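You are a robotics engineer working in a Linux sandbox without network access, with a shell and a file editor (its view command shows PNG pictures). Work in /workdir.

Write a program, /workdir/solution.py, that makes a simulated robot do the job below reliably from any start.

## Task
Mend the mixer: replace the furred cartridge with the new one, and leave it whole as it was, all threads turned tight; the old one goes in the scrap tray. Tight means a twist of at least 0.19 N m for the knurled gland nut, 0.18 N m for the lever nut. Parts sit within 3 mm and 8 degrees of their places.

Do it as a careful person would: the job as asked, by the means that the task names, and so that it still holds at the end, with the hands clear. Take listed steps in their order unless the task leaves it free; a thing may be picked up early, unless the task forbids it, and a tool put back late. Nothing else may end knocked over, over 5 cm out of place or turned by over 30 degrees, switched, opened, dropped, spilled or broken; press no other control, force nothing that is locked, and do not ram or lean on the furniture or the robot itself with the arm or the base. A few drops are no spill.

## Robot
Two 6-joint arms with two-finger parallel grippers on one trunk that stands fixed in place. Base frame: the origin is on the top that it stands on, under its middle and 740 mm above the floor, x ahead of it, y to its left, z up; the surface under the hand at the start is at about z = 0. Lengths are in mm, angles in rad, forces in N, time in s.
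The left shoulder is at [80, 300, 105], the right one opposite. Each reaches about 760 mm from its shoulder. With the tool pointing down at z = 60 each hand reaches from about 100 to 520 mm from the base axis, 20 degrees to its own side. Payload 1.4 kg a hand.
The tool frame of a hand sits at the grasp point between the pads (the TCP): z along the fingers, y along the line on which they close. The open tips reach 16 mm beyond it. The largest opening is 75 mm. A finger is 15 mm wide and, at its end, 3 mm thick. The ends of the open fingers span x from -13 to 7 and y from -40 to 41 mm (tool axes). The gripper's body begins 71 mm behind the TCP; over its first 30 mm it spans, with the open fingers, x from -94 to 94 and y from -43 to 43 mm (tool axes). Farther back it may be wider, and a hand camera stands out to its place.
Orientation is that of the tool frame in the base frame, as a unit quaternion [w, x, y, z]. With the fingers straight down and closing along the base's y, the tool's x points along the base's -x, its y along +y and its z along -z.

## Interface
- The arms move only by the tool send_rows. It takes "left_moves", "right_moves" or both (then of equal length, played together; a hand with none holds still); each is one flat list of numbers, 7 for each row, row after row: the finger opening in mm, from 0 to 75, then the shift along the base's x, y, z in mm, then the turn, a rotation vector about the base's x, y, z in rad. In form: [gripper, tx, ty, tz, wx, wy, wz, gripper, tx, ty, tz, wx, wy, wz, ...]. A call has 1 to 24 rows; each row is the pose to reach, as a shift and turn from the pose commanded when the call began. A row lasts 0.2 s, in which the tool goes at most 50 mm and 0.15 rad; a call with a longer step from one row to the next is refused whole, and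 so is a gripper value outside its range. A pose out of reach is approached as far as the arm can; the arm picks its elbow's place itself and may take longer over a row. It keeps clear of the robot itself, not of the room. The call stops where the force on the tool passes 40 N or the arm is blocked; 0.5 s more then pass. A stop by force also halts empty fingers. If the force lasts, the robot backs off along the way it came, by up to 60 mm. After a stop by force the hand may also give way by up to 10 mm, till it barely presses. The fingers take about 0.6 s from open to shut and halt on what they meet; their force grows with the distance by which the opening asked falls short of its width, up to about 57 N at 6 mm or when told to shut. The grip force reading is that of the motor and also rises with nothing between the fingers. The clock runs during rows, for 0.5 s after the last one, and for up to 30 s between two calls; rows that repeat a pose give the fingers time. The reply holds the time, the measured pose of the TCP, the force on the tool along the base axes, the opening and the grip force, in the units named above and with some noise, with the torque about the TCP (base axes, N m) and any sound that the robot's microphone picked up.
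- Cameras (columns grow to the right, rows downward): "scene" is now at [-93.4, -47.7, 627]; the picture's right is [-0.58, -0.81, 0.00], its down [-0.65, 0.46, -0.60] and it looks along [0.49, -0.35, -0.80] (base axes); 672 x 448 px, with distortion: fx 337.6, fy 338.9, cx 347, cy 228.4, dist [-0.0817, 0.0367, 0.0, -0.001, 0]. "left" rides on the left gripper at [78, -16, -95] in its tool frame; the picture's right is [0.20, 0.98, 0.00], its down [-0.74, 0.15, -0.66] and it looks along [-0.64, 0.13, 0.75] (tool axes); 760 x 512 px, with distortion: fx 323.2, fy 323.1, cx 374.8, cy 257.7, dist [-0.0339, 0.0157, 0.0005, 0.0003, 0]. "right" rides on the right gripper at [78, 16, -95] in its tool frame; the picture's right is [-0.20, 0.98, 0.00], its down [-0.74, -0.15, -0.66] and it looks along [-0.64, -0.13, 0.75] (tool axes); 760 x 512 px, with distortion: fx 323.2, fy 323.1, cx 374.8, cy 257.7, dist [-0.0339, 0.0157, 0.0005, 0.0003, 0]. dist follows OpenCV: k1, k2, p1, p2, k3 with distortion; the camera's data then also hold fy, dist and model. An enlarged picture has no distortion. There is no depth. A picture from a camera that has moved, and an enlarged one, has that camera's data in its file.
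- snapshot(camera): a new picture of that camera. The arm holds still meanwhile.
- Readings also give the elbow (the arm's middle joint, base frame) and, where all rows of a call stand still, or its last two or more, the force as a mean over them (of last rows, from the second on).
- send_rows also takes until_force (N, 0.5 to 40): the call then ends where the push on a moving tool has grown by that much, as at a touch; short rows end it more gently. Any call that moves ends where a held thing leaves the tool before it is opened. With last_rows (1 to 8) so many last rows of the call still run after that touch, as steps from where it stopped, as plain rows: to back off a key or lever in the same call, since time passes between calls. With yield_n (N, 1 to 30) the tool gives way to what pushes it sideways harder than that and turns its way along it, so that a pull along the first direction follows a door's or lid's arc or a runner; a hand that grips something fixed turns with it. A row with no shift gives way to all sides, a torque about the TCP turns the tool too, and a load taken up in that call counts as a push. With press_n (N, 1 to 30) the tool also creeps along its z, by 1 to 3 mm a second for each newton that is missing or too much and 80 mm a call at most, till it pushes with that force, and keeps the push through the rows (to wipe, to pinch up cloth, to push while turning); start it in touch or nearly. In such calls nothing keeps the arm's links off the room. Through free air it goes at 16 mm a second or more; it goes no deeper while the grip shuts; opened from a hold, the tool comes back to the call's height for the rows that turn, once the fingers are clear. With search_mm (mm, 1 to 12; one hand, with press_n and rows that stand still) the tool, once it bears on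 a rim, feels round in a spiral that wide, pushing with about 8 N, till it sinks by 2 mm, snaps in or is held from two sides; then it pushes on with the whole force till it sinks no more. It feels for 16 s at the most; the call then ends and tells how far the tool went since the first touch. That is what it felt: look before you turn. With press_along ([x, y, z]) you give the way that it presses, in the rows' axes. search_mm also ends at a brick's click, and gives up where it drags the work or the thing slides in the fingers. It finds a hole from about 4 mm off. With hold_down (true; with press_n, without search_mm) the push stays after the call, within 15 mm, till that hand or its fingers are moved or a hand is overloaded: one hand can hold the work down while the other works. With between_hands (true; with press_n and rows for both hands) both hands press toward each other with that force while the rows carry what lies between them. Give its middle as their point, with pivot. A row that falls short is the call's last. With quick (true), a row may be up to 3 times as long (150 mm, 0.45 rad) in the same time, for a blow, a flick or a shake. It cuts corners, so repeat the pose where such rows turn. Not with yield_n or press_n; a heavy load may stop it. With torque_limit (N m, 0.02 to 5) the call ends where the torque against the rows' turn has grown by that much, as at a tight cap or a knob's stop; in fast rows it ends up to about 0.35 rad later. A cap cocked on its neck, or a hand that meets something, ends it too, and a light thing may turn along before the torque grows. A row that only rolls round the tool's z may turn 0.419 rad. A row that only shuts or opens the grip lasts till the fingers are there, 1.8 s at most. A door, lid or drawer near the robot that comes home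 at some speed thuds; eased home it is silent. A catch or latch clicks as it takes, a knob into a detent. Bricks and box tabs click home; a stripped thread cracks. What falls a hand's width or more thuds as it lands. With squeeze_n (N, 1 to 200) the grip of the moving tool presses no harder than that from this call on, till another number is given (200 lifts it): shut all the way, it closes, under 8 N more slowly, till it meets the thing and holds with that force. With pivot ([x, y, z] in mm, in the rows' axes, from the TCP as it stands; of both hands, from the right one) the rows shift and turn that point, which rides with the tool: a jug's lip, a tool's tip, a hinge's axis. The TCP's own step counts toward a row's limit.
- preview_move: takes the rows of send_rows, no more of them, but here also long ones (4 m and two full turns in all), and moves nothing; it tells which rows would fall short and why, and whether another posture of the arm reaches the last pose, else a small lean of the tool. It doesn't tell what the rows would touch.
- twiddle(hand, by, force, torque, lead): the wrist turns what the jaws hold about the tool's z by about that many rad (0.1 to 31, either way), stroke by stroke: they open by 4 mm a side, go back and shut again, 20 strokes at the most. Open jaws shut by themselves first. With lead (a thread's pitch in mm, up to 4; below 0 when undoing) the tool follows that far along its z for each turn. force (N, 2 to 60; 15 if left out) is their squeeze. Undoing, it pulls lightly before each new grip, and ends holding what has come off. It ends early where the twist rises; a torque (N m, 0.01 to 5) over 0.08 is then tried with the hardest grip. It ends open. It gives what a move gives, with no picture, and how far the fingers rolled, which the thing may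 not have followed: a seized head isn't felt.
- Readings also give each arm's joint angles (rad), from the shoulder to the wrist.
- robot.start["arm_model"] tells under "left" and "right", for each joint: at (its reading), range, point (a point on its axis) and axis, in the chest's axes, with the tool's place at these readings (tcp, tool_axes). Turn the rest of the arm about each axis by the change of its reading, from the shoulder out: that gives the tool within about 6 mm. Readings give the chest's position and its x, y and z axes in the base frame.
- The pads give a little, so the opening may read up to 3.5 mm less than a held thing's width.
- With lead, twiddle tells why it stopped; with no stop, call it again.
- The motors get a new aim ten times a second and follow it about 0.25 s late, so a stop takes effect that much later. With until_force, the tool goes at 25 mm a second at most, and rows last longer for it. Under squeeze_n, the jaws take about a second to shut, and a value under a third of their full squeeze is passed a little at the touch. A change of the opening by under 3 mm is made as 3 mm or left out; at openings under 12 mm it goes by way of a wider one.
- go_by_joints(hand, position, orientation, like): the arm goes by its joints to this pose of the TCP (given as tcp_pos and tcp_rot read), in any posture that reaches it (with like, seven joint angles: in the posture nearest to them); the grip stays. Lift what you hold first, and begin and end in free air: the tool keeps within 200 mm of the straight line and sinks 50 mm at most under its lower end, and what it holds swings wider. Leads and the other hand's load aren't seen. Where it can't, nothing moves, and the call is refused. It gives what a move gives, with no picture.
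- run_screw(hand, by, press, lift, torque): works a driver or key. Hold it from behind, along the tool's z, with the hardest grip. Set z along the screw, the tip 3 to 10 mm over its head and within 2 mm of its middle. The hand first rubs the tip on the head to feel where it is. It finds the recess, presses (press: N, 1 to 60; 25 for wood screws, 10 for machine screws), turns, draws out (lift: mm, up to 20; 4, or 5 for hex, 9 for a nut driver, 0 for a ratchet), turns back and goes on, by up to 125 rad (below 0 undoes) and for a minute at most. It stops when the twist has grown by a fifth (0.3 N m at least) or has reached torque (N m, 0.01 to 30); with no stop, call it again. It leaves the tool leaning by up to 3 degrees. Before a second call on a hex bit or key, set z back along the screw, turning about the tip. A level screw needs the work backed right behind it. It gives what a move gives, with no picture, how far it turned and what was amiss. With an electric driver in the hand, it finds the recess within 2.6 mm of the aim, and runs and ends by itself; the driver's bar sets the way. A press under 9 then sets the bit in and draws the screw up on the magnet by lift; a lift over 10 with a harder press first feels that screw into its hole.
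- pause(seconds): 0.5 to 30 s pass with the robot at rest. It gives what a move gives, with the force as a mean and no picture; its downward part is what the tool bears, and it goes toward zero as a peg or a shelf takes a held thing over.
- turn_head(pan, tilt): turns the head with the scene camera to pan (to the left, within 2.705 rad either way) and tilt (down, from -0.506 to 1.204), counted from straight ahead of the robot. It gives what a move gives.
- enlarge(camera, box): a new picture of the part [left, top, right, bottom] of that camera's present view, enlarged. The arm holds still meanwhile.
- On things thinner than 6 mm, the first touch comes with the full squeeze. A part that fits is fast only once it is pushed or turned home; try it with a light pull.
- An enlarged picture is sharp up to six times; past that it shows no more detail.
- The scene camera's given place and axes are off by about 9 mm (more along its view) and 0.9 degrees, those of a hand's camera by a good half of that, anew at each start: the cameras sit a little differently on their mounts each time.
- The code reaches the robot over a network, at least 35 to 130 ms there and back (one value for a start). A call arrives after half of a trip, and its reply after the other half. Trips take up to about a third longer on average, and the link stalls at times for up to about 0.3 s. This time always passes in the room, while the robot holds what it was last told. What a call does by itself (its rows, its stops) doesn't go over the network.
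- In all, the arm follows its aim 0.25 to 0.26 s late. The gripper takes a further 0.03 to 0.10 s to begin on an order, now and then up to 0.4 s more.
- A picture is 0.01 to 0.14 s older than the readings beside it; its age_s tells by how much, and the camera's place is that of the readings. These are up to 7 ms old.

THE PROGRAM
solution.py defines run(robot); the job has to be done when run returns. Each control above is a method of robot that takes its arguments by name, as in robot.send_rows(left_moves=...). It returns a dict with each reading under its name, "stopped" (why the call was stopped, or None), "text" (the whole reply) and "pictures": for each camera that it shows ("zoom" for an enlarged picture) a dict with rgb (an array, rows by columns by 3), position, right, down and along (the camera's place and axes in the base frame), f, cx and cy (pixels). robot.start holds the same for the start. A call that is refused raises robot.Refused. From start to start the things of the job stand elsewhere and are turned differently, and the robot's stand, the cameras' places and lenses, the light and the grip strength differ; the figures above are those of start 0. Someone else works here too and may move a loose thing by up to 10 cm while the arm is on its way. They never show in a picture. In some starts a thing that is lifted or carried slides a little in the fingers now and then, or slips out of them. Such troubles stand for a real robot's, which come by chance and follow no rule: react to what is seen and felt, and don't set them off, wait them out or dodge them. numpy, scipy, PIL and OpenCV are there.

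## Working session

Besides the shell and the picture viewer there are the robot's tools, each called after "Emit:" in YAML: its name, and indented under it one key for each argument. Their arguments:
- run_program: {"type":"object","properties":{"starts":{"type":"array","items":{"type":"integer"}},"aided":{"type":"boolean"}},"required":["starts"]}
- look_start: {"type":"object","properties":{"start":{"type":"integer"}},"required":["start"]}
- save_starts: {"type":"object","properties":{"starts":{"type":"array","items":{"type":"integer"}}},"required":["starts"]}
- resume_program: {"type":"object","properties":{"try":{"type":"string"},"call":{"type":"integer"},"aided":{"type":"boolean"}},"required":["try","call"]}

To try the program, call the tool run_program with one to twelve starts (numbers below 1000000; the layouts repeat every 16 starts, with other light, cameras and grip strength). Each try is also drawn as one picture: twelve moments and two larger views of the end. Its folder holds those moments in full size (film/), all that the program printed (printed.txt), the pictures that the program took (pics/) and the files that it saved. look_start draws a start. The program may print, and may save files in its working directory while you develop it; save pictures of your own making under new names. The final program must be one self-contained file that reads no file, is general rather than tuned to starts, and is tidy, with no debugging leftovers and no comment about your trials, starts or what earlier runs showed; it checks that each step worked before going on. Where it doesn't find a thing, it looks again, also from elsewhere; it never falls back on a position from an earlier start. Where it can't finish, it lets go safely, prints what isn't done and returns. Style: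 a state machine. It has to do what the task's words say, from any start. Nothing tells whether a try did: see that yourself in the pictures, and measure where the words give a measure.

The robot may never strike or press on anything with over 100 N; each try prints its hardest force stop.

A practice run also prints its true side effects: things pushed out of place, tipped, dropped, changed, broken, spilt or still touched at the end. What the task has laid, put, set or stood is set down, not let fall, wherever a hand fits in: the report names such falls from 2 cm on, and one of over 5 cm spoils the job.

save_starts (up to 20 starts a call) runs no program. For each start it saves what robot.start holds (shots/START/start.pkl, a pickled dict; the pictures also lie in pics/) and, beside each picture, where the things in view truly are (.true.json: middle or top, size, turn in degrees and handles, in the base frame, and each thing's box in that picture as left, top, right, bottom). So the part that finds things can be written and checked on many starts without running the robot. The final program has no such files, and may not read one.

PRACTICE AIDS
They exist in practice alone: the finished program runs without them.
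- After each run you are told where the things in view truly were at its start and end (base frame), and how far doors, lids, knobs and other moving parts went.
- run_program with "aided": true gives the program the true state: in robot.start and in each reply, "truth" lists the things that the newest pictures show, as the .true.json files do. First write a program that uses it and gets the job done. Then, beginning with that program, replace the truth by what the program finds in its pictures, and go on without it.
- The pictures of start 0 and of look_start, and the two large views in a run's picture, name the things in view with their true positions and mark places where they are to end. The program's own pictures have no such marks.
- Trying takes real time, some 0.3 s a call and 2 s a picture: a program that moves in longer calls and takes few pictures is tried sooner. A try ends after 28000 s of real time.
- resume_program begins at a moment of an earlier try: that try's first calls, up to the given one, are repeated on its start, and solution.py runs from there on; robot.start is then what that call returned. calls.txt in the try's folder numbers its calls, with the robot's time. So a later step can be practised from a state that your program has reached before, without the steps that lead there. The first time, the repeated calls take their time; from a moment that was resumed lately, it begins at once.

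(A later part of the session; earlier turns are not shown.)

```bash
cd /workdir && ls && wc -l src/*.py && cat src/a_geom.py src/b_vision.py
```

```text
dev
pics
runs
shots
solution.py
src
start0
  183 src/a_geom.py
  281 src/b_vision.py
  278 src/c_things.py
  300 src/d_arm.py
   96 src/e_room.py
   71 src/f_sight.py
  712 src/g_job.py
    4 src/z_main.py
 1925 total
import heapq
import itertools

import cv2
import numpy as np
from scipy.ndimage import gaussian_filter1d

# ---------------------------------------------------------------- geometry

UP = np.array([0.0, 0.0, 1.0])
DOWN = np.diag([-1.0, 1.0, -1.0])


def vec(*values):
    return np.array(values, float)


def unit(v):
    return v / np.maximum(np.linalg.norm(v, axis=-1, keepdims=True), 1e-12)


def wrap(angle, period=2 * np.pi):
    return (angle + period / 2) % period - period / 2


def turn(v):
    """Rotation matrix of a rotation vector."""
    return cv2.Rodrigues(np.array(v, float))[0]


def turn_z(angle):
    return turn([0, 0, angle])


def turn_of(R):
    """Rotation vector of a rotation matrix."""
    s = vec(R[2, 1] - R[1, 2], R[0, 2] - R[2, 0], R[1, 0] - R[0, 1]) / 2
    c = (np.trace(R) - 1) / 2
    if c < -0.99:
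        return cv2.Rodrigues(np.ascontiguousarray(R))[0].ravel()
    n = np.linalg.norm(s)
    return s * (np.arctan2(n, c) / n) if n > 1e-12 else s


def from_quaternion(q):
    q = unit(np.array(q, float))
    return turn(2 * np.arctan2(np.linalg.norm(q[1:]), q[0]) * unit(q[1:]))


def to_quaternion(R):
    v = turn_of(R)
    half = np.linalg.norm(v) / 2
    return [float(np.cos(half))] + (np.sin(half) * unit(v)).tolist()


class Pose:
    """A place and an orientation; a @ b chains poses, pose(points) maps points."""

    def __init__(self, p=(0, 0, 0), R=None):
        self.p = np.array(p, float)
        self.R = np.eye(3) if R is None else R

    def __matmul__(self, other):
        return Pose(self(other.p), self.R @ other.R)

    def __call__(self, points):
        return np.asarray(points, float) @ self.R.T + self.p

    def inverse(self):
        return Pose(-self.R.T @ self.p, self.R.T)

    def moved(self, x):
        """Shifted by x[:3], and turned about its own origin by x[3:] if given."""
        return Pose(self.p + x[:3], turn(x[3:]) @ self.R if len(x) > 3 else self.R)

    def raised(self, dz):
        return self.moved(UP * dz)

    def swung(self, v, about):
        """Turned by a rotation vector about a point."""
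        return Pose(about + turn(v) @ (self.p - about), turn(v) @ self.R)

    def minus(self, other):
        return np.r_[self.p - other.p, turn_of(self.R @ other.R.T)]

    @property
    def yaw(self):
        return np.arctan2(self.R[1, 0], self.R[0, 0])


def jacobian(function, x, step=1e-4):
    y = function(x)
    return y, np.stack([(function(x + step * e) - y) / step for e in np.eye(len(x))], -1)


# ---------------------------------------------------------------- kinematics

SIDE = {'left': 1.0, 'right': -1.0}
LINKS = vec(264, 60, 245, 74)
UPPER_ARM, FOREARM, FOREARM_BEND, WRIST_LINK = LINKS[0], np.hypot(*LINKS[1:3]), np.arctan2(*LINKS[1:3]), LINKS[3]
WRIST_TO_TCP = vec(44.0, 0.0, 166.3)
PINCH = vec(0, 0, 13)
JOINT_MIN = vec(-2.583, -1.536, 0.035, -1.536, 0.035, -2.059)
JOINT_MAX = vec(3.019, 2.059, 3.054, 1.536, 3.106, 2.059)


def arm_base(hand):
    return vec(60, 300 * SIDE[hand], 0)


def hand_at(point, yaw, pitch):
    """The tool's pose with the pinch between its fingertips at this point, facing yaw; a pitch below 0 leans it back."""
    R = turn_z(yaw) @ turn([0, pitch, 0]) @ DOWN
    return Pose(point - R @ PINCH, R)


def heading(tool):
    """The yaw that the tool faces."""
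    return np.arctan2(-tool.R[0, 1], tool.R[1, 1])


def pitch_of(tool):
    return -np.arcsin(tool.R[:, 2] @ turn_z(heading(tool))[:, 0])


def chain(hand, q):
    """The places of the shoulder, the elbow, the forearm's heel and the two wrist hinges, and the tool's pose."""
    s = SIDE[hand]
    slopes = vec(q[1], q[1] + q[2] - np.pi / 2, q[1] + q[2], q[1] + q[2] + q[3])
    links = LINKS[:, None] * np.stack([np.sin(slopes), np.zeros(4), np.cos(slopes)], 1)
    plane = turn_z(-s * q[0])
    hinges = arm_base(hand) + np.cumsum(np.vstack([vec(20, 0, 105), links]), axis=0) @ plane.T
    R = plane @ turn([0, slopes[3], 0]) @ turn([-s * (q[4] - np.pi / 2), 0, 0]) @ turn_z(-s * q[5])
    return hinges, Pose(hinges[4] + R @ WRIST_TO_TCP, R)


def forward(hand, q):
    """The tool's pose at these six joint angles."""
    return chain(hand, q)[1]


def inverse(hand, pose):
    """The joint angles (elbow up) for this pose of the tool; None if it is too far."""
    s = SIDE[hand]
    wrist = pose(-WRIST_TO_TCP) - arm_base(hand)
    azimuth = np.arctan2(wrist[1], wrist[0])
    R = turn_z(-azimuth) @ pose.R
    slope = np.arctan2(R[0, 2], R[2, 2]) % (2 * np.pi)
    out = np.hypot(wrist[0], wrist[1]) - 20 - WRIST_LINK * np.sin(slope)
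    up = wrist[2] - 105 - WRIST_LINK * np.cos(slope)
    c = (out ** 2 + up ** 2 - UPPER_ARM ** 2 - FOREARM ** 2) / (2 * UPPER_ARM * FOREARM)
    if abs(c) > 1:
        return None
    bend = np.arccos(c)
    shoulder = np.arctan2(out, up) - np.arctan2(FOREARM * np.sin(bend), UPPER_ARM + FOREARM * c)
    elbow = bend + FOREARM_BEND
    return vec(-s * azimuth, shoulder, elbow, slope - shoulder - elbow,
               np.arccos(np.clip(-s * R[1, 2], -1, 1)), -s * np.arctan2(R[1, 0], R[1, 1]))


def joint_room(q):
    """How far the nearest joint is from its end; the stretched elbow counts as an end."""
    if q is None:
        return -1.0
    return min((q - JOINT_MIN).min(), (JOINT_MAX - q).min(), (q[2] - FOREARM_BEND - 0.35) / 2)


FINGER_BALLS = np.array([[0, 2, 11, 6], [-8, 3, 0, 9], [-3, 5, -16, 11], [-24, 4, -16, 12], [-4, 12, -42, 14],
                         [-34, 12, -42, 16], [-20, 8, -72, 26], [-55, 8, -72, 26]], float)
HAND_BALLS = np.array([[-44, 24, -100, 42], [-44, -24, -100, 42], [0, 0, -95, 30], [-44, 0, -160, 45],
                       [35, 8, -108, 26], [78, 16, -100, 30]], float)
ARM_BALLS = np.array([[0, 50], [0.2, 42], [0.4, 40], [0.6, 40], [0.8, 45], [1, 55], [2, 52], [2.2, 50], [2.4, 42], [2.6, 40], [2.8, 42],
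                      [3, 46], [3.5, 50], [4, 50]])
SHOULDER_BALLS = 2 * len(FINGER_BALLS) + len(HAND_BALLS) + np.arange(2)


def balls(hand, q, opening):
    """Balls (x, y, z, radius) that fill the arm: the fingers' first, then the hand's, then the links'."""
    hinges, tool = chain(hand, q)
    finger = FINGER_BALLS + [0, opening / 2, 0, 0]
    near = np.vstack([finger, finger * [1, -1, 1, 1], HAND_BALLS * [1, -SIDE[hand], 1, 1]])
    links = np.stack([np.interp(ARM_BALLS[:, 0], range(5), column) for column in hinges.T], 1)
    return np.c_[np.vstack([tool(near[:, :3]), links]), np.r_[near[:, 3], ARM_BALLS[:, 1]]]


# ---------------------------------------------------------------- pictures

class View:
    """A picture with its lens and the pose of its camera (axes: right, down, along)."""

    def __init__(self, picture, pose=None):
        if pose is None:
            u, _, v = np.linalg.svd(np.array([picture[k] for k in ('right', 'down', 'along')], float).T)
            pose = Pose(picture['position'], u @ v)
        self.pose = pose
        self.focal = vec(picture['f'], picture.get('fy', picture['f']))
        self.centre = vec(picture['cx'], picture['cy'])
        self.lens = np.array(picture.get('dist', np.zeros(5)), float)
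        self.image = picture['rgb'].astype(np.float32)
        self.size = vec(*self.image.shape[1::-1])
        self.blind = np.zeros(self.image.shape[:2], np.uint8)

    def local_pixels(self, points):
        z = np.maximum(points[..., 2], 1.0)
        x, y = points[..., 0] / z, points[..., 1] / z
        r2 = np.minimum(x * x + y * y, 4.0)
        k1, k2, p1, p2, k3 = self.lens
        gain = 1 + r2 * (k1 + r2 * (k2 + r2 * k3))
        bent = [x * gain + 2 * p1 * x * y + p2 * (r2 + 2 * x * x), y * gain + p1 * (r2 + 2 * y * y) + 2 * p2 * x * y]
        return np.stack(bent, -1) * self.focal + self.centre

    def pixels(self, points, pose=None):
        pose = pose or self.pose
        return self.local_pixels((np.asarray(points, float) - pose.p) @ pose.R)

    def rays(self, pixels):
        pixels = np.asarray(pixels, float)
        flat = (pixels - self.centre) / self.focal
        one = np.ones(flat.shape[:-1] + (1,))
        for _ in range(6):
            flat = flat - (self.local_pixels(100 * np.concatenate([flat, one], -1)) - pixels) / self.focal
        return unit(np.concatenate([flat, one], -1) @ self.pose.R.T)

    def on_level(self, pixels, z):
        rays = self.rays(pixels)
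        return self.pose.p + rays * (z - self.pose.p[2]) / np.minimum(rays[..., 2:], -1e-3)

    def shows(self, pixels, margin=4):
        """Which pixels lie in the picture and are not covered."""
        inside = np.clip(pixels, margin, self.size - 1 - margin)
        return (inside == pixels).all(-1) & (self.blind[inside[..., 1].astype(int), inside[..., 0].astype(int)] == 0)

    def cover(self, points, margin):
        """Marks the outline of these points, widened by so many mm, as showing nothing of use."""
        hull = cv2.convexHull(np.clip(self.pixels(points), -8000, 8000).astype(np.int32))
        cv2.fillConvexPoly(self.blind, hull, 1)
        cv2.polylines(self.blind, [hull], True, 1, int(2 * margin * self.pixels_per_mm(points.mean(0))) + 1)

    def colours(self, pixels, image=None):
        uv = np.asarray(pixels, np.float32)
        grid = uv.reshape(-1, uv.shape[-2], 2)
        found = cv2.remap(self.image if image is None else image, grid[..., 0], grid[..., 1], cv2.INTER_LINEAR,
                          borderMode=cv2.BORDER_REPLICATE)
        return found.reshape(uv.shape[:-1] + (3,))

    def pixels_per_mm(self, point):
        return self.focal[0] / max((point - self.pose.p) @ self.pose.R[:, 2], 20.0)

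    def balance(self, gain):
        """Scale the colours so that the green mat has its usual tone; gain serves where too little mat shows."""
        pixels = np.stack(np.meshgrid(*(np.arange(4, n, 8) for n in self.size)), -1)
        near = np.linalg.norm((self.on_level(pixels, 0) - self.pose.p)[..., :2], axis=-1) < 450
        some = self.colours(pixels)[near]
        mat = some[(some[:, 1] > 1.1 * some[:, 0]) & (some[:, 1] > 1.02 * some[:, 2]) & (some[:, 1] > 60)]
        if len(mat) > 0.08 * near.size:
            gain = np.float32([126, 157, 134]) / np.median(mat[mat[:, 1] >= np.median(mat[:, 1])], 0)
        self.image = self.image * gain
        return gain


def is_mat(c):
    return (c[..., 1] > 1.06 * c[..., 0]) & (c[..., 1] > 0.98 * c[..., 2]) & (c[..., 1] > 30)


def is_wood(c):
    r, g, b = c[..., 0], c[..., 1], c[..., 2]
    return (r > 0.99 * g) & (r < 1.55 * g) & (b < 0.86 * g) & (r > 40)


def is_grey(c):
    return (c[..., 2] > 0.78 * c[..., 1]) & (c[..., 0] < 1.2 * c[..., 1])


def is_red(c):
    r, g, b = c[..., 0], c[..., 1], c[..., 2]
    return (r > 1.7 * g) & (r > 1.7 * b) & (r > 50) & (b > 0.6 * g)


def is_blue(c):
    return (c[..., 2] > 1.25 * c[..., 1]) & (c[..., 2] > 1.5 * c[..., 0]) & (c[..., 2] > 45)


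def is_dot(c):
    return is_red(c) | is_blue(c)


def is_orange(c):
    r, g, b = c[..., 0], c[..., 1], c[..., 2]
    return (r > 1.4 * g) & (r < 2.6 * g) & (b < 0.55 * g) & (r > 70)


def is_brass(c):
    return (c[..., 2] < 0.6 * c[..., 1]) & (c[..., 0] > 0.85 * c[..., 1]) & (c[..., 0] < 1.8 * c[..., 1])


def is_white(c):
    return (c.min(-1) > 110) & (np.ptp(c, axis=-1) < 0.18 * c.max(-1)) & (c[..., 0] > 0.94 * c[..., 1])


def is_not_white(c):
    return ~is_white(c)


def is_not_mat(c):
    return ~is_mat(c)


def is_dark(c):
    return (c.max(-1) < 100) & (np.ptp(c, axis=-1) < 26)


class Edge:
    """A kind of edge: a score that falls across it by `least` or more, and a test of the colours on its two sides.

    A score with three channels may change either way.
    """

    def __init__(self, score, least, sides):
        self.score, self.least, self.sides = score, least, sides

    def find(self, view, pixels, normals, reach):
        """The offset of the best such edge along each normal, and whether there is one."""
        half = int(2 * (reach + 3))
        t = np.arange(-half, half + 1) * 0.5
        colours = view.colours(pixels[:, None] + normals[:, None] * t[None, :, None])
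        fall = -6 * gaussian_filter1d(self.score(colours), 2, axis=1, order=1, mode='nearest')
        fall = np.linalg.norm(fall, axis=2) if fall.ndim == 3 else fall
        smooth = gaussian_filter1d(colours, 1.5, axis=1, mode='nearest')
        peak = (fall >= np.roll(fall, 1, 1)) & (fall > np.roll(fall, -1, 1)) & (fall > self.least)
        peak &= self.sides(np.roll(smooth, 5, 1), np.roll(smooth, -5, 1)) & (np.abs(t) <= reach)
        merit = np.where(peak, np.minimum(fall, 4 * self.least) * (1 - 0.6 * np.abs(t) / reach), 0)
        k, row = np.clip(merit.argmax(1), 1, len(t) - 2), np.arange(len(pixels))
        a, b, c = fall[row, k - 1], fall[row, k], fall[row, k + 1]
        offset = t[k] + 0.25 * (a - c) / np.minimum(a - 2 * b + c, -1e-6)
        return offset, (merit[row, k] > 0) & view.shows(pixels + normals * offset[:, None])


WOOD_EDGE = Edge(lambda c: c[..., 0] - 0.8 * c[..., 1], 10, lambda a, b: is_wood(a) & is_mat(b))
SCREW_EDGE = Edge(lambda c: c[..., 2] - 0.6 * c[..., 0], 10, lambda a, b: is_grey(a) & (b[..., 2] < 0.86 * b[..., 1]))
RED_EDGE = Edge(lambda c: c[..., 0] - 1.3 * c[..., 1], 20, lambda a, b: is_red(a) & ~is_red(b) & ~is_dark(b))
BLUE_EDGE = Edge(lambda c: c[..., 2] - 0.7 * c[..., 0], 20, lambda a, b: is_blue(a) & ~is_blue(b) & ~is_dark(b))
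ANY_EDGE = Edge(lambda c: c, 14, lambda a, b: True)
DARK_EDGE = Edge(lambda c: -c.max(-1), 25, lambda a, b: is_dark(a) & (b.max(-1) > a.max(-1) + 30))


def circle(radius, z, count=48, at=(0, 0)):
    a = np.arange(count) * 2 * np.pi / count
    return np.stack([at[0] + radius * np.cos(a), at[1] + radius * np.sin(a), np.full(count, float(z))], 1)


def drum(radius, z0, z1, count=48, at=(0, 0)):
    return np.vstack([circle(radius, z0, count, at), circle(radius, z1, count, at)])


def block(xs, ys, zs):
    return np.array([[x, y, z] for x in xs for y in ys for z in zs], float)


def edge_normals(project, points, along):
    d = project(points + 0.05 * unit(along)) - project(points - 0.05 * unit(along))
    return unit(np.stack([d[:, 1], -d[:, 0]], 1))


class Solid:
    """A convex solid whose outline shows as a kind of edge; gap is the spacing of the probes in mm."""

    def __init__(self, corners, edge, gap=1.5):
        self.corners, self.edge, self.gap = corners, edge, gap

    def probes(self, project):
        hull = cv2.convexHull(project(self.corners).astype(np.float32), returnPoints=False).ravel()
        start, step = self.corners[hull], self.corners[np.roll(hull, -1)] - self.corners[hull]
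        length = np.maximum(np.linalg.norm(step, axis=1), 1e-6)
        ends = np.cumsum(length)
        s = np.arange(self.gap / 2, ends[-1], self.gap)
        k = np.searchsorted(ends, s)
        points = start[k] + step[k] * (1 - (ends[k] - s) / length[k])[:, None]
        return points, edge_normals(project, points, step[k])


class Lines:
    """Points on fixed edges, with the directions in which these run."""

    def __init__(self, points, along, edge):
        self.points, self.along, self.edge = points, along, edge

    def probes(self, project):
        return self.points, edge_normals(project, self.points, self.along)


class Fit:
    """Moves the parameters x of project(x, points) until the shapes lie on their edges in the view.

    spread is the covariance of x beforehand; reaches are the search widths in mm, coarse to fine.
    Afterwards `weight` is the information that the picture gave, and `share` the part of each outline found.
    """

    def __init__(self, view, project, shapes, spread, reaches, scale, start=None):
        prior = np.linalg.inv(spread)
        self.x = np.zeros(len(prior)) if start is None else start
        for reach in reaches:
            reach = max(reach * scale, 2.0)
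            points, normals, seen, owner, counts = self.measure(view, project, shapes, reach)
            noise = max(reach / 5, 0.15 * scale, 0.4)
            for _ in range(5):
                miss, slope = jacobian(lambda x: ((project(x, points) - seen) * normals).sum(1), self.x)
                weights = 1 / (1 + (miss / noise) ** 2) ** 2 / (3 * noise) ** 2
                self.weight = slope.T @ (slope * weights[:, None])
                self.x = self.x - np.linalg.solve(self.weight + prior, slope.T @ (weights * miss) + prior @ self.x)
        good = np.abs(miss) < 2.2 * noise
        self.count = np.bincount(owner[good], minlength=len(shapes))
        self.share, self.shown = self.count / np.maximum(counts, 1), counts
        self.spread = np.linalg.inv(self.weight + prior)
        self.seen, self.miss = seen, miss / scale

    def measure(self, view, project, shapes, reach):
        found, counts = [], []
        for i, shape in enumerate(shapes):
            points, normals = shape.probes(lambda p: project(self.x, p))
            pixels = project(self.x, points)
            offset, ok = shape.edge.find(view, pixels, normals, reach)
            found.append((points[ok], normals[ok], (pixels + normals * offset[:, None])[ok], np.full(ok.sum(), i)))
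            counts.append(view.shows(pixels).sum())
        return [np.concatenate(column) for column in zip(*found)] + [np.array(counts)]


# ---------------------------------------------------------------- the fingers and the mixer's board

def nominal_mount(hand):
    """The pose of a hand's camera in its tool frame, as built."""
    s = -SIDE[hand]
    along = unit(vec(-0.6431, -0.1332 * s, 0.7541))
    right = unit(np.cross(along, UP))
    return Pose([77.8, 16.1 * s, -95.1], np.array([right, np.cross(along, right), along]).T)


FINGER_CORNERS = np.array([[5.1, 0.04, 15.4], [5.75, 2.71, 16.2], [5.9, 7.58, -11.7], [6.1, 23.55, -50.4],
                           [-5.2, 0.07, 15.6], [-37.1, 1.44, -19.55], [-17.9, 0.1, 1.6]])
FINGER_LINES = [(1, 2, 0.15, 0.9, 14, 1), (2, 3, 0.1, 0.75, 20, 1), (0, 1, 0.3, 0.7, 3, 1),
                (0, 4, 0.3, 0.8, 6, -1), (4, 6, 0.15, 0.9, 10, -1), (6, 5, 0.1, 1.0, 10, -1)]


def finger_outline(opening):
    shapes = []
    for side in (1, -1):
        corners = FINGER_CORNERS * [1, side, 1] + [0, side * opening / 2, 0]
        for i, j, first, last, count, sense in FINGER_LINES:
            t = np.linspace(first, last, count)[:, None]
            along = np.tile((corners[j] - corners[i]) * side * sense, (count, 1))
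            shapes.append(Lines(corners[i] * (1 - t) + corners[j] * t, along, DARK_EDGE))
    return shapes


def finger_corners(opening):
    corners = np.vstack([FINGER_CORNERS, block((6, -45), (0, 23), (-50,))]) + [0, opening / 2, 0]
    return corners, corners * [1, -1, 1]


BOARD_CORNERS = block((-60.2, 60.2), (-95.2, 95.2), (0, 10))
BOARD_SHAPES = [Solid(BOARD_CORNERS, WOOD_EDGE, 3.0)]
BOARD_SHAPES += [Solid(circle(3.7, 11.5, 24, (x, y)), SCREW_EDGE, 1.0) for x in (-50, 50) for y in (-85, 85)]
BOARD_SHAPES += [Solid(drum(10.2, 62.3 * s, 78.2 * s, 32)[:, [0, 2, 1]] + 21 * UP, edge, 2.5)
                 for s, edge in ((1, RED_EDGE), (-1, BLUE_EDGE))]
COARSE, FINE = (20, 14, 10, 7, 5, 4), (4, 2.5, 1.5, 1)
```

```bash
cd /workdir && cat src/c_things.py
```

```text
# ---------------------------------------------------------------- things and how they are found

def segment(a, b, gap):
    """Points along a line, and its direction at each."""
    count = max(int(np.linalg.norm(b - a) / gap), 1)
    return a + (b - a) * (np.arange(count)[:, None] + 0.5) / count, np.tile(b - a, (count, 1))


def outside(gaps):
    """The signed distance to a solid, from the distances to its pairs of faces."""
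    return np.linalg.norm(np.maximum(gaps, 0), axis=-1) + np.minimum(gaps.max(-1), 0)


class Drum:
    """An upright cylinder, perhaps with a bevelled rim and a bore."""

    def __init__(self, radius, low, high, bevel=0.0, bore=0.0):
        self.radius, self.low, self.high, self.bevel, self.bore = radius, low, high, bevel, bore
        self.corners = drum(radius, low, high, 12)
        self.skin = np.vstack([circle(r, z, count) for z in np.linspace(low, high, int((high - low) / 25) + 2)
                               for r, count in ((radius, int(radius / 3) + 3), (radius / 2, 3))])

    def distance(self, p):
        r, z = np.hypot(p[..., 0], p[..., 1]), p[..., 2]
        side = np.maximum(r - self.radius, self.bore - r) if self.bore else r - self.radius
        d = outside(np.stack([side, np.maximum(self.low - z, z - self.high)], -1))
        return np.maximum(d, (r - self.radius + z - self.high + self.bevel) / np.sqrt(2))

    def wires(self, eye, up, gap):
        rims = [(self.radius, self.low), (self.radius, self.high - self.bevel)]
        rims += [(self.radius - self.bevel, self.high)] * (self.bevel > 1.2)
        rims += [(self.bore, self.high)] * (self.bore > 0) + [(self.bore, self.low)] * (self.bore > self.high - self.low)
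        for radius, z in rims:
            points = circle(radius, z, int(2 * np.pi * radius / gap) + 1)
            yield points, np.cross(UP, points)
        aside = np.arccos(self.radius / max(np.hypot(*eye[:2]), self.radius))
        for angle in (aside, -aside) * int(aside > 0):
            foot = turn_z(np.arctan2(eye[1], eye[0]) + angle)[:, 0] * self.radius
            yield segment(foot + UP * self.low, foot + UP * (self.high - self.bevel), gap)


class Box:
    """A box. One that mirrors its surroundings shows only the face that is up."""

    def __init__(self, xs, ys, zs, mirrors=False):
        self.corners, self.mirrors = block(xs, ys, zs), mirrors
        self.middle, self.half = self.corners.mean(0), np.ptp(self.corners, axis=0) / 2
        self.skin = block(*(np.linspace(a, b, min(int((b - a) / 15), 5) + 2) for a, b in (xs, ys, zs)))

    def distance(self, p):
        return outside(np.abs(p - self.middle) - self.half)

    def wires(self, eye, up, gap):
        axis = np.abs(up).argmax()
        shows = (self.corners - self.middle)[:, axis] * up[axis] * self.mirrors >= 0
        for i, bit in itertools.product(range(8), (1, 2, 4)):
            if not i & bit and shows[i] and shows[i | bit]:
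                yield segment(self.corners[i], self.corners[i | bit], gap)


class Dot(Box):
    """A round patch on a level face."""

    def __init__(self, x, y, z, radius):
        super().__init__((x, x), (y, y), (z, z))
        self.radius = radius

    def wires(self, eye, up, gap):
        points = circle(self.radius, 0, int(2 * np.pi * self.radius / gap) + 1)
        yield points + self.middle, np.cross(UP, points)


class Easel:
    """A sheet that stands on its lower edge, along y, and leans back toward x."""

    def __init__(self, lean, width, height):
        self.lean, self.width, self.height = lean, width, height
        self.corners = self.face((-1, 1), (0, 1))

    def face(self, across, up):
        """Points on the sheet; both arguments are shares, from -1 to 1 and from 0 to 1."""
        return np.array([[self.lean * u, self.width * a, self.height * u] for a in across for u in up], float)

    def distance(self, p):
        front = p @ unit(vec(-self.height, 0, self.lean))
        return outside(np.stack([front, p[..., 0] - self.lean, np.abs(p[..., 1]) - self.width], -1))


class Thing:
    """A thing made of solids. marks are pairs of a colour test and points that should show that colour;
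    it looks the same when turned by `period` (0 for a round thing)."""

    def __init__(self, name, solids, marks=(), period=0.0):
        self.name, self.solids, self.marks, self.period = name, solids, marks, period
        self.corners = np.vstack([solid.corners for solid in solids])
        self.pose = None

    def distance(self, points, pose=None):
        local = (pose or self.pose).inverse()(points)
        return np.min([solid.distance(local) for solid in self.solids], axis=0)

    def outline(self, view, pose, others=(), gap=1.2):
        """The edges that the view should show of the thing at this pose."""
        eye = view.pose.p
        wires = [wire for solid in self.solids for wire in solid.wires(pose.inverse()(eye), pose.R[2], gap)]
        points, along = (np.vstack(column) for column in zip(*wires))
        world = pose(points)
        sight = world[:, None] + unit(eye - world)[:, None] * np.geomspace(0.8, 110, 22)[:, None]
        clear = self.distance(sight, pose).min(1) > -0.12
        for other in others:
            clear &= other.distance(sight).min(1) > -0.12
        return Lines(points[clear], along[clear], ANY_EDGE)

    def yaws(self, step):
        return np.arange(0, self.period - 1e-6, step) if self.period else np.zeros(1)

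    def scan(self, views, middle, radius, step=3.0, rest=Pose(), yaws=None, count=4):
        """The best places on the table by colour alone, as pairs of a score (-1 to 1) and a pose."""
        extent = np.linalg.norm(rest(self.corners)[:, :2], axis=1).max()
        pad = int((extent + 40) / step)
        ticks = step * np.arange(-int(radius / step) - pad, int(radius / step) + pad + 1)
        grid = np.stack(np.meshgrid(ticks + middle[0], ticks + middle[1], 0.0, indexing='ij'), -1)[:, :, 0]
        size, maps = len(ticks) - 2 * pad, {}

        def votes(test, z):
            if (test, z) not in maps:
                total = weight = np.zeros(grid.shape[:2], np.float32)
                for view in views:
                    pixels = view.pixels(grid + UP * z)
                    shown = view.shows(pixels)
                    total, weight = total + shown * (2 * test(view.colours(pixels)) - 1), weight + shown
                maps[test, z] = (total / np.maximum(weight, 1)).astype(np.float32)
            return maps[test, z]

        yaws = self.yaws(1.2 * step / extent) if yaws is None else yaws
        best, best_yaw = np.full((size, size), -2.0, np.float32), np.zeros((size, size))
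        for yaw in yaws:
            shares = np.zeros((len(self.marks), size, size), np.float32)
            for share, (test, points) in zip(shares, self.marks):
                for x, y, z in rest(points) @ turn_z(yaw).T:
                    i, j = pad + round(x / step), pad + round(y / step)
                    share += votes(test, round(z))[i:i + size, j:j + size] / len(points)
            score = 0.7 * shares.mean(0) + 0.3 * shares.min(0)
            best_yaw[score > best] = yaw
            best = np.maximum(best, score)
        grid, found = grid[pad:-pad, pad:-pad], []
        best = cv2.GaussianBlur(best, (0, 0), 0.7)
        for _ in range(count):
            k = np.unravel_index(best.argmax(), best.shape)
            found.append((best[k], Pose(grid[k], turn_z(best_yaw[k])) @ rest))
            best[np.linalg.norm(grid - grid[k], axis=2) < 0.6 * extent] = -2
        return found

    def sweep(self, view, poses, shifts, others=(), blur=0.7):
        """These poses, each moved by the shift at which its edges fit the view best; the best come first."""
        scale = view.pixels_per_mm(poses[0].p)
        image = cv2.GaussianBlur(view.image, (0, 0), max(blur * scale, 0.8))
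        reach, found = max(blur * scale, 1.0), []
        for pose in poses:
            points, normals = self.outline(view, pose, others, 3 * blur).probes(lambda p: view.pixels(pose(p)))
            if not len(points):
                return poses
            pixels = view.pixels(pose(points) + shifts[:, None])
            across, along = (np.linalg.norm(view.colours(pixels + reach * n, image) - view.colours(pixels - reach * n, image), axis=2)
                             for n in (normals, normals[:, ::-1] * [1, -1]))
            merit = (view.shows(pixels) * (across - along) / (np.maximum(across, along) + 20)).mean(1)
            found.append((merit.max(), pose.moved(shifts[merit.argmax()])))
        return [pose for _, pose in sorted(found, key=lambda pair: -pair[0])]

    def sight(self, view, pose, spread, reaches, others=()):
        """Fits the thing's edges to the view, from a pose whose shift and turn have this covariance."""
        x, scale = np.zeros(6), view.pixels_per_mm(pose.p)
        for some in (reaches[:-1], reaches[-1:]):
            outline = self.outline(view, pose.moved(x), others)
            if len(outline.points) < 10:
                return Sighting(pose, 0.0, 0)
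            fit = Fit(view, lambda x, p: view.pixels(pose.moved(x)(p)), [outline], spread, some, scale, x)
            x = fit.x
        return Sighting(pose.moved(x), fit.share[0] * min(fit.shown[0] / 40, 1), self.colour_share(view, pose.moved(x)))

    def colour_share(self, view, pose):
        """The share of its first marks that show their colour."""
        test, points = self.marks[0]
        pixels = view.pixels(pose(points))
        shown = view.shows(pixels)
        return test(view.colours(pixels))[shown].mean() if shown.any() else 1.0


class Sighting:
    """A pose fitted to a picture, with the shares of the edges and of the colours that bear it out."""

    def __init__(self, pose, edges, colours):
        self.pose, self.edges, self.colours = pose, edges, colours
        self.sure = edges > 0.75 or (edges > 0.5 and colours > 0.3)


THREAD = 2 * np.pi * 3


class Part(Thing):
    """A part of the mixer. Its origin is the middle of its underside, which sits at the height `seat`.

    The fingertips take it at the height `hold`, where it is `width` wide. On its way to the seat it passes
    narrow places at the heights `gates` above the seat. A nut has a thread of `pitch` mm, and is
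    `wound` so many rad onto it.
    """

    def __init__(self, name, solids, marks, seat, hold, width, weight, gates, period=0.0, pitch=0.0, squeeze=30):
        super().__init__(name, solids, marks, period)
        self.seat, self.hold, self.width, self.weight = seat, hold, width, weight
        self.gates, self.pitch, self.squeeze = gates, pitch, squeeze
        self.height, self.opening = self.corners[:, 2].max(), min(width + 20, 75)
        self.rest, self.wound, self.tight = Pose(), THREAD, True


def cartridge(name, colour):
    solids = [Drum(17.4, 0, 40, 0.5), Box((-1.5, 1.5), (-20, 20), (9, 22)), Drum(12, 40, 60, 0.5),
              Box((-5, 5), (-5, 5), (60, 78)), Drum(2.8, 78, 89, 0.8)]
    marks = [(is_white, circle(10, 54, 8)), (colour, np.vstack([circle(15, 37, 8), circle(8, 24, 4)])), (is_mat, circle(32, 50, 6))]
    return Part(name, solids, marks, 34, 50, 24, 0.6, (22, 13), period=np.pi, squeeze=45)


def ring(name, colour, radius, height, seat):
    marks = [(colour, circle((radius + 13.3) / 2, height - 1, 12)), (is_mat, circle(radius + 7, height, 8))]
    return Part(name, [Drum(radius, 0, height, bore=13.3)], marks, seat, height - 1.2, 2 * radius, 0.1, (94 - seat,), squeeze=20)


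def lever():
    solids = [Box((-15, 15), (-15, 15), (0, 16), True), Box((-71, -15), (-7.4, 7.4), (3, 16), True),
              Box((-3.3, 3.3), (-3.3, 3.3), (15, 16), True), Dot(-60.5, 3.5, 16, 2.9), Dot(-60.5, -3.5, 16, 2.9)]
    marks = [(is_not_mat, np.vstack([block((-10, 10), (-10, 10), (16,)), block((-66, -54, -42, -30), (-4, 4), (16,))])),
             (is_dot, block((-60.5,), (-3.5, 3.5), (16,))),
             (is_mat, np.vstack([block((-60, -40), (-22, 22), (16,)), block((-86, 28), (0,), (16,))]))]
    part = Part('lever', solids, marks, 100, 7.5, 30, 0.6, (23, 14), period=2 * np.pi, squeeze=60)
    part.rest = Pose().swung(vec(0, -0.052, 0), vec(-15, 0, 0))
    return part


def mixer_parts():
    """The parts from the top down, and then the new cartridge."""
    return [
        Part('lever nut', [Drum(12.9, 0, 16, 3.2)], [(is_dark, circle(8, 12, 8)), (is_mat, circle(27, 8, 8))],
             116, 8.3, 25.5, 0.1, (7,), pitch=1.0, squeeze=60),
        lever(),
        Part('chrome sleeve', [Drum(28.5, 0, 58, 3.0, 8.5)], [(is_not_mat, circle(18, 58, 12)), (is_mat, circle(38, 58, 8))],
             40, 38, 56.8, 0.8, (45, 18), squeeze=40),
        ring('red ring', is_red, 16.8, 9, 85),
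        Part('gland nut', [Drum(25, 0, 37, 1.5, 13)], [(is_brass, circle(19, 37, 12)), (is_mat, circle(36, 37, 8))],
             48, 20, 50, 1.0, (34, 12), pitch=1.5, squeeze=60),
        ring('white ring', is_white, 17.5, 8, 74),
        cartridge('furred cartridge', is_not_mat),
        cartridge('new cartridge', is_blue)]


def mixer_body():
    solids = [Box((-60, 60), (-95, 95), (0, 10)), Box((-11, 11), (-78, 78), (10, 32)), Drum(25, 10, 38), Drum(21, 38, 56, bore=18.3)]
    marks = [(is_wood, block((-52, -34, 34, 52), (-86, -66, -44, 44, 66, 86), (10,))),
             (is_mat, np.vstack([block((-70, 70), (-85, -55, 55, 85), (5,)), block((-45, 0, 45), (-105, 105), (5,))]))]
    return Thing('mixer', solids, marks, np.pi)


def scrap_tray():
    rim = np.vstack([block((-52, 52), (-52, -20, 20, 52), (18,)), block((-20, 20), (-52, 52), (18,))])
    round_it = np.vstack([block((-75, 75), (-45, 0, 45), (14,)), block((-45, 0, 45), (-75, 75), (14,))])
    return Thing('scrap tray', [Box((-60, 60), (-60, 60), (0, 25))], [(is_red, rim), (is_mat, round_it)], np.pi / 2)


def bottle():
    return Thing('bottle', [Drum(33, 0, 104)], [(is_orange, drum(16, 12, 80, 6))])


def leaflet():
    sheet, along, levels = Easel(139, 210, 265), np.linspace(-0.95, 0.95, 9), (0.1, 0.3, 0.5, 0.7, 0.9)
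    inside = np.vstack([sheet.face(along, (0.05, 0.3, 0.87)), sheet.face((-0.95, 0.95), levels)])
    marks = [(is_white, inside), (is_mat, sheet.face(along, (-0.05, 1.06))), (is_not_white, sheet.face((-1.07, 1.07), levels))]
    return Thing('leaflet', [sheet, Box((0, 193), (-210, 210), (0, 4))], marks, 2 * np.pi)
```

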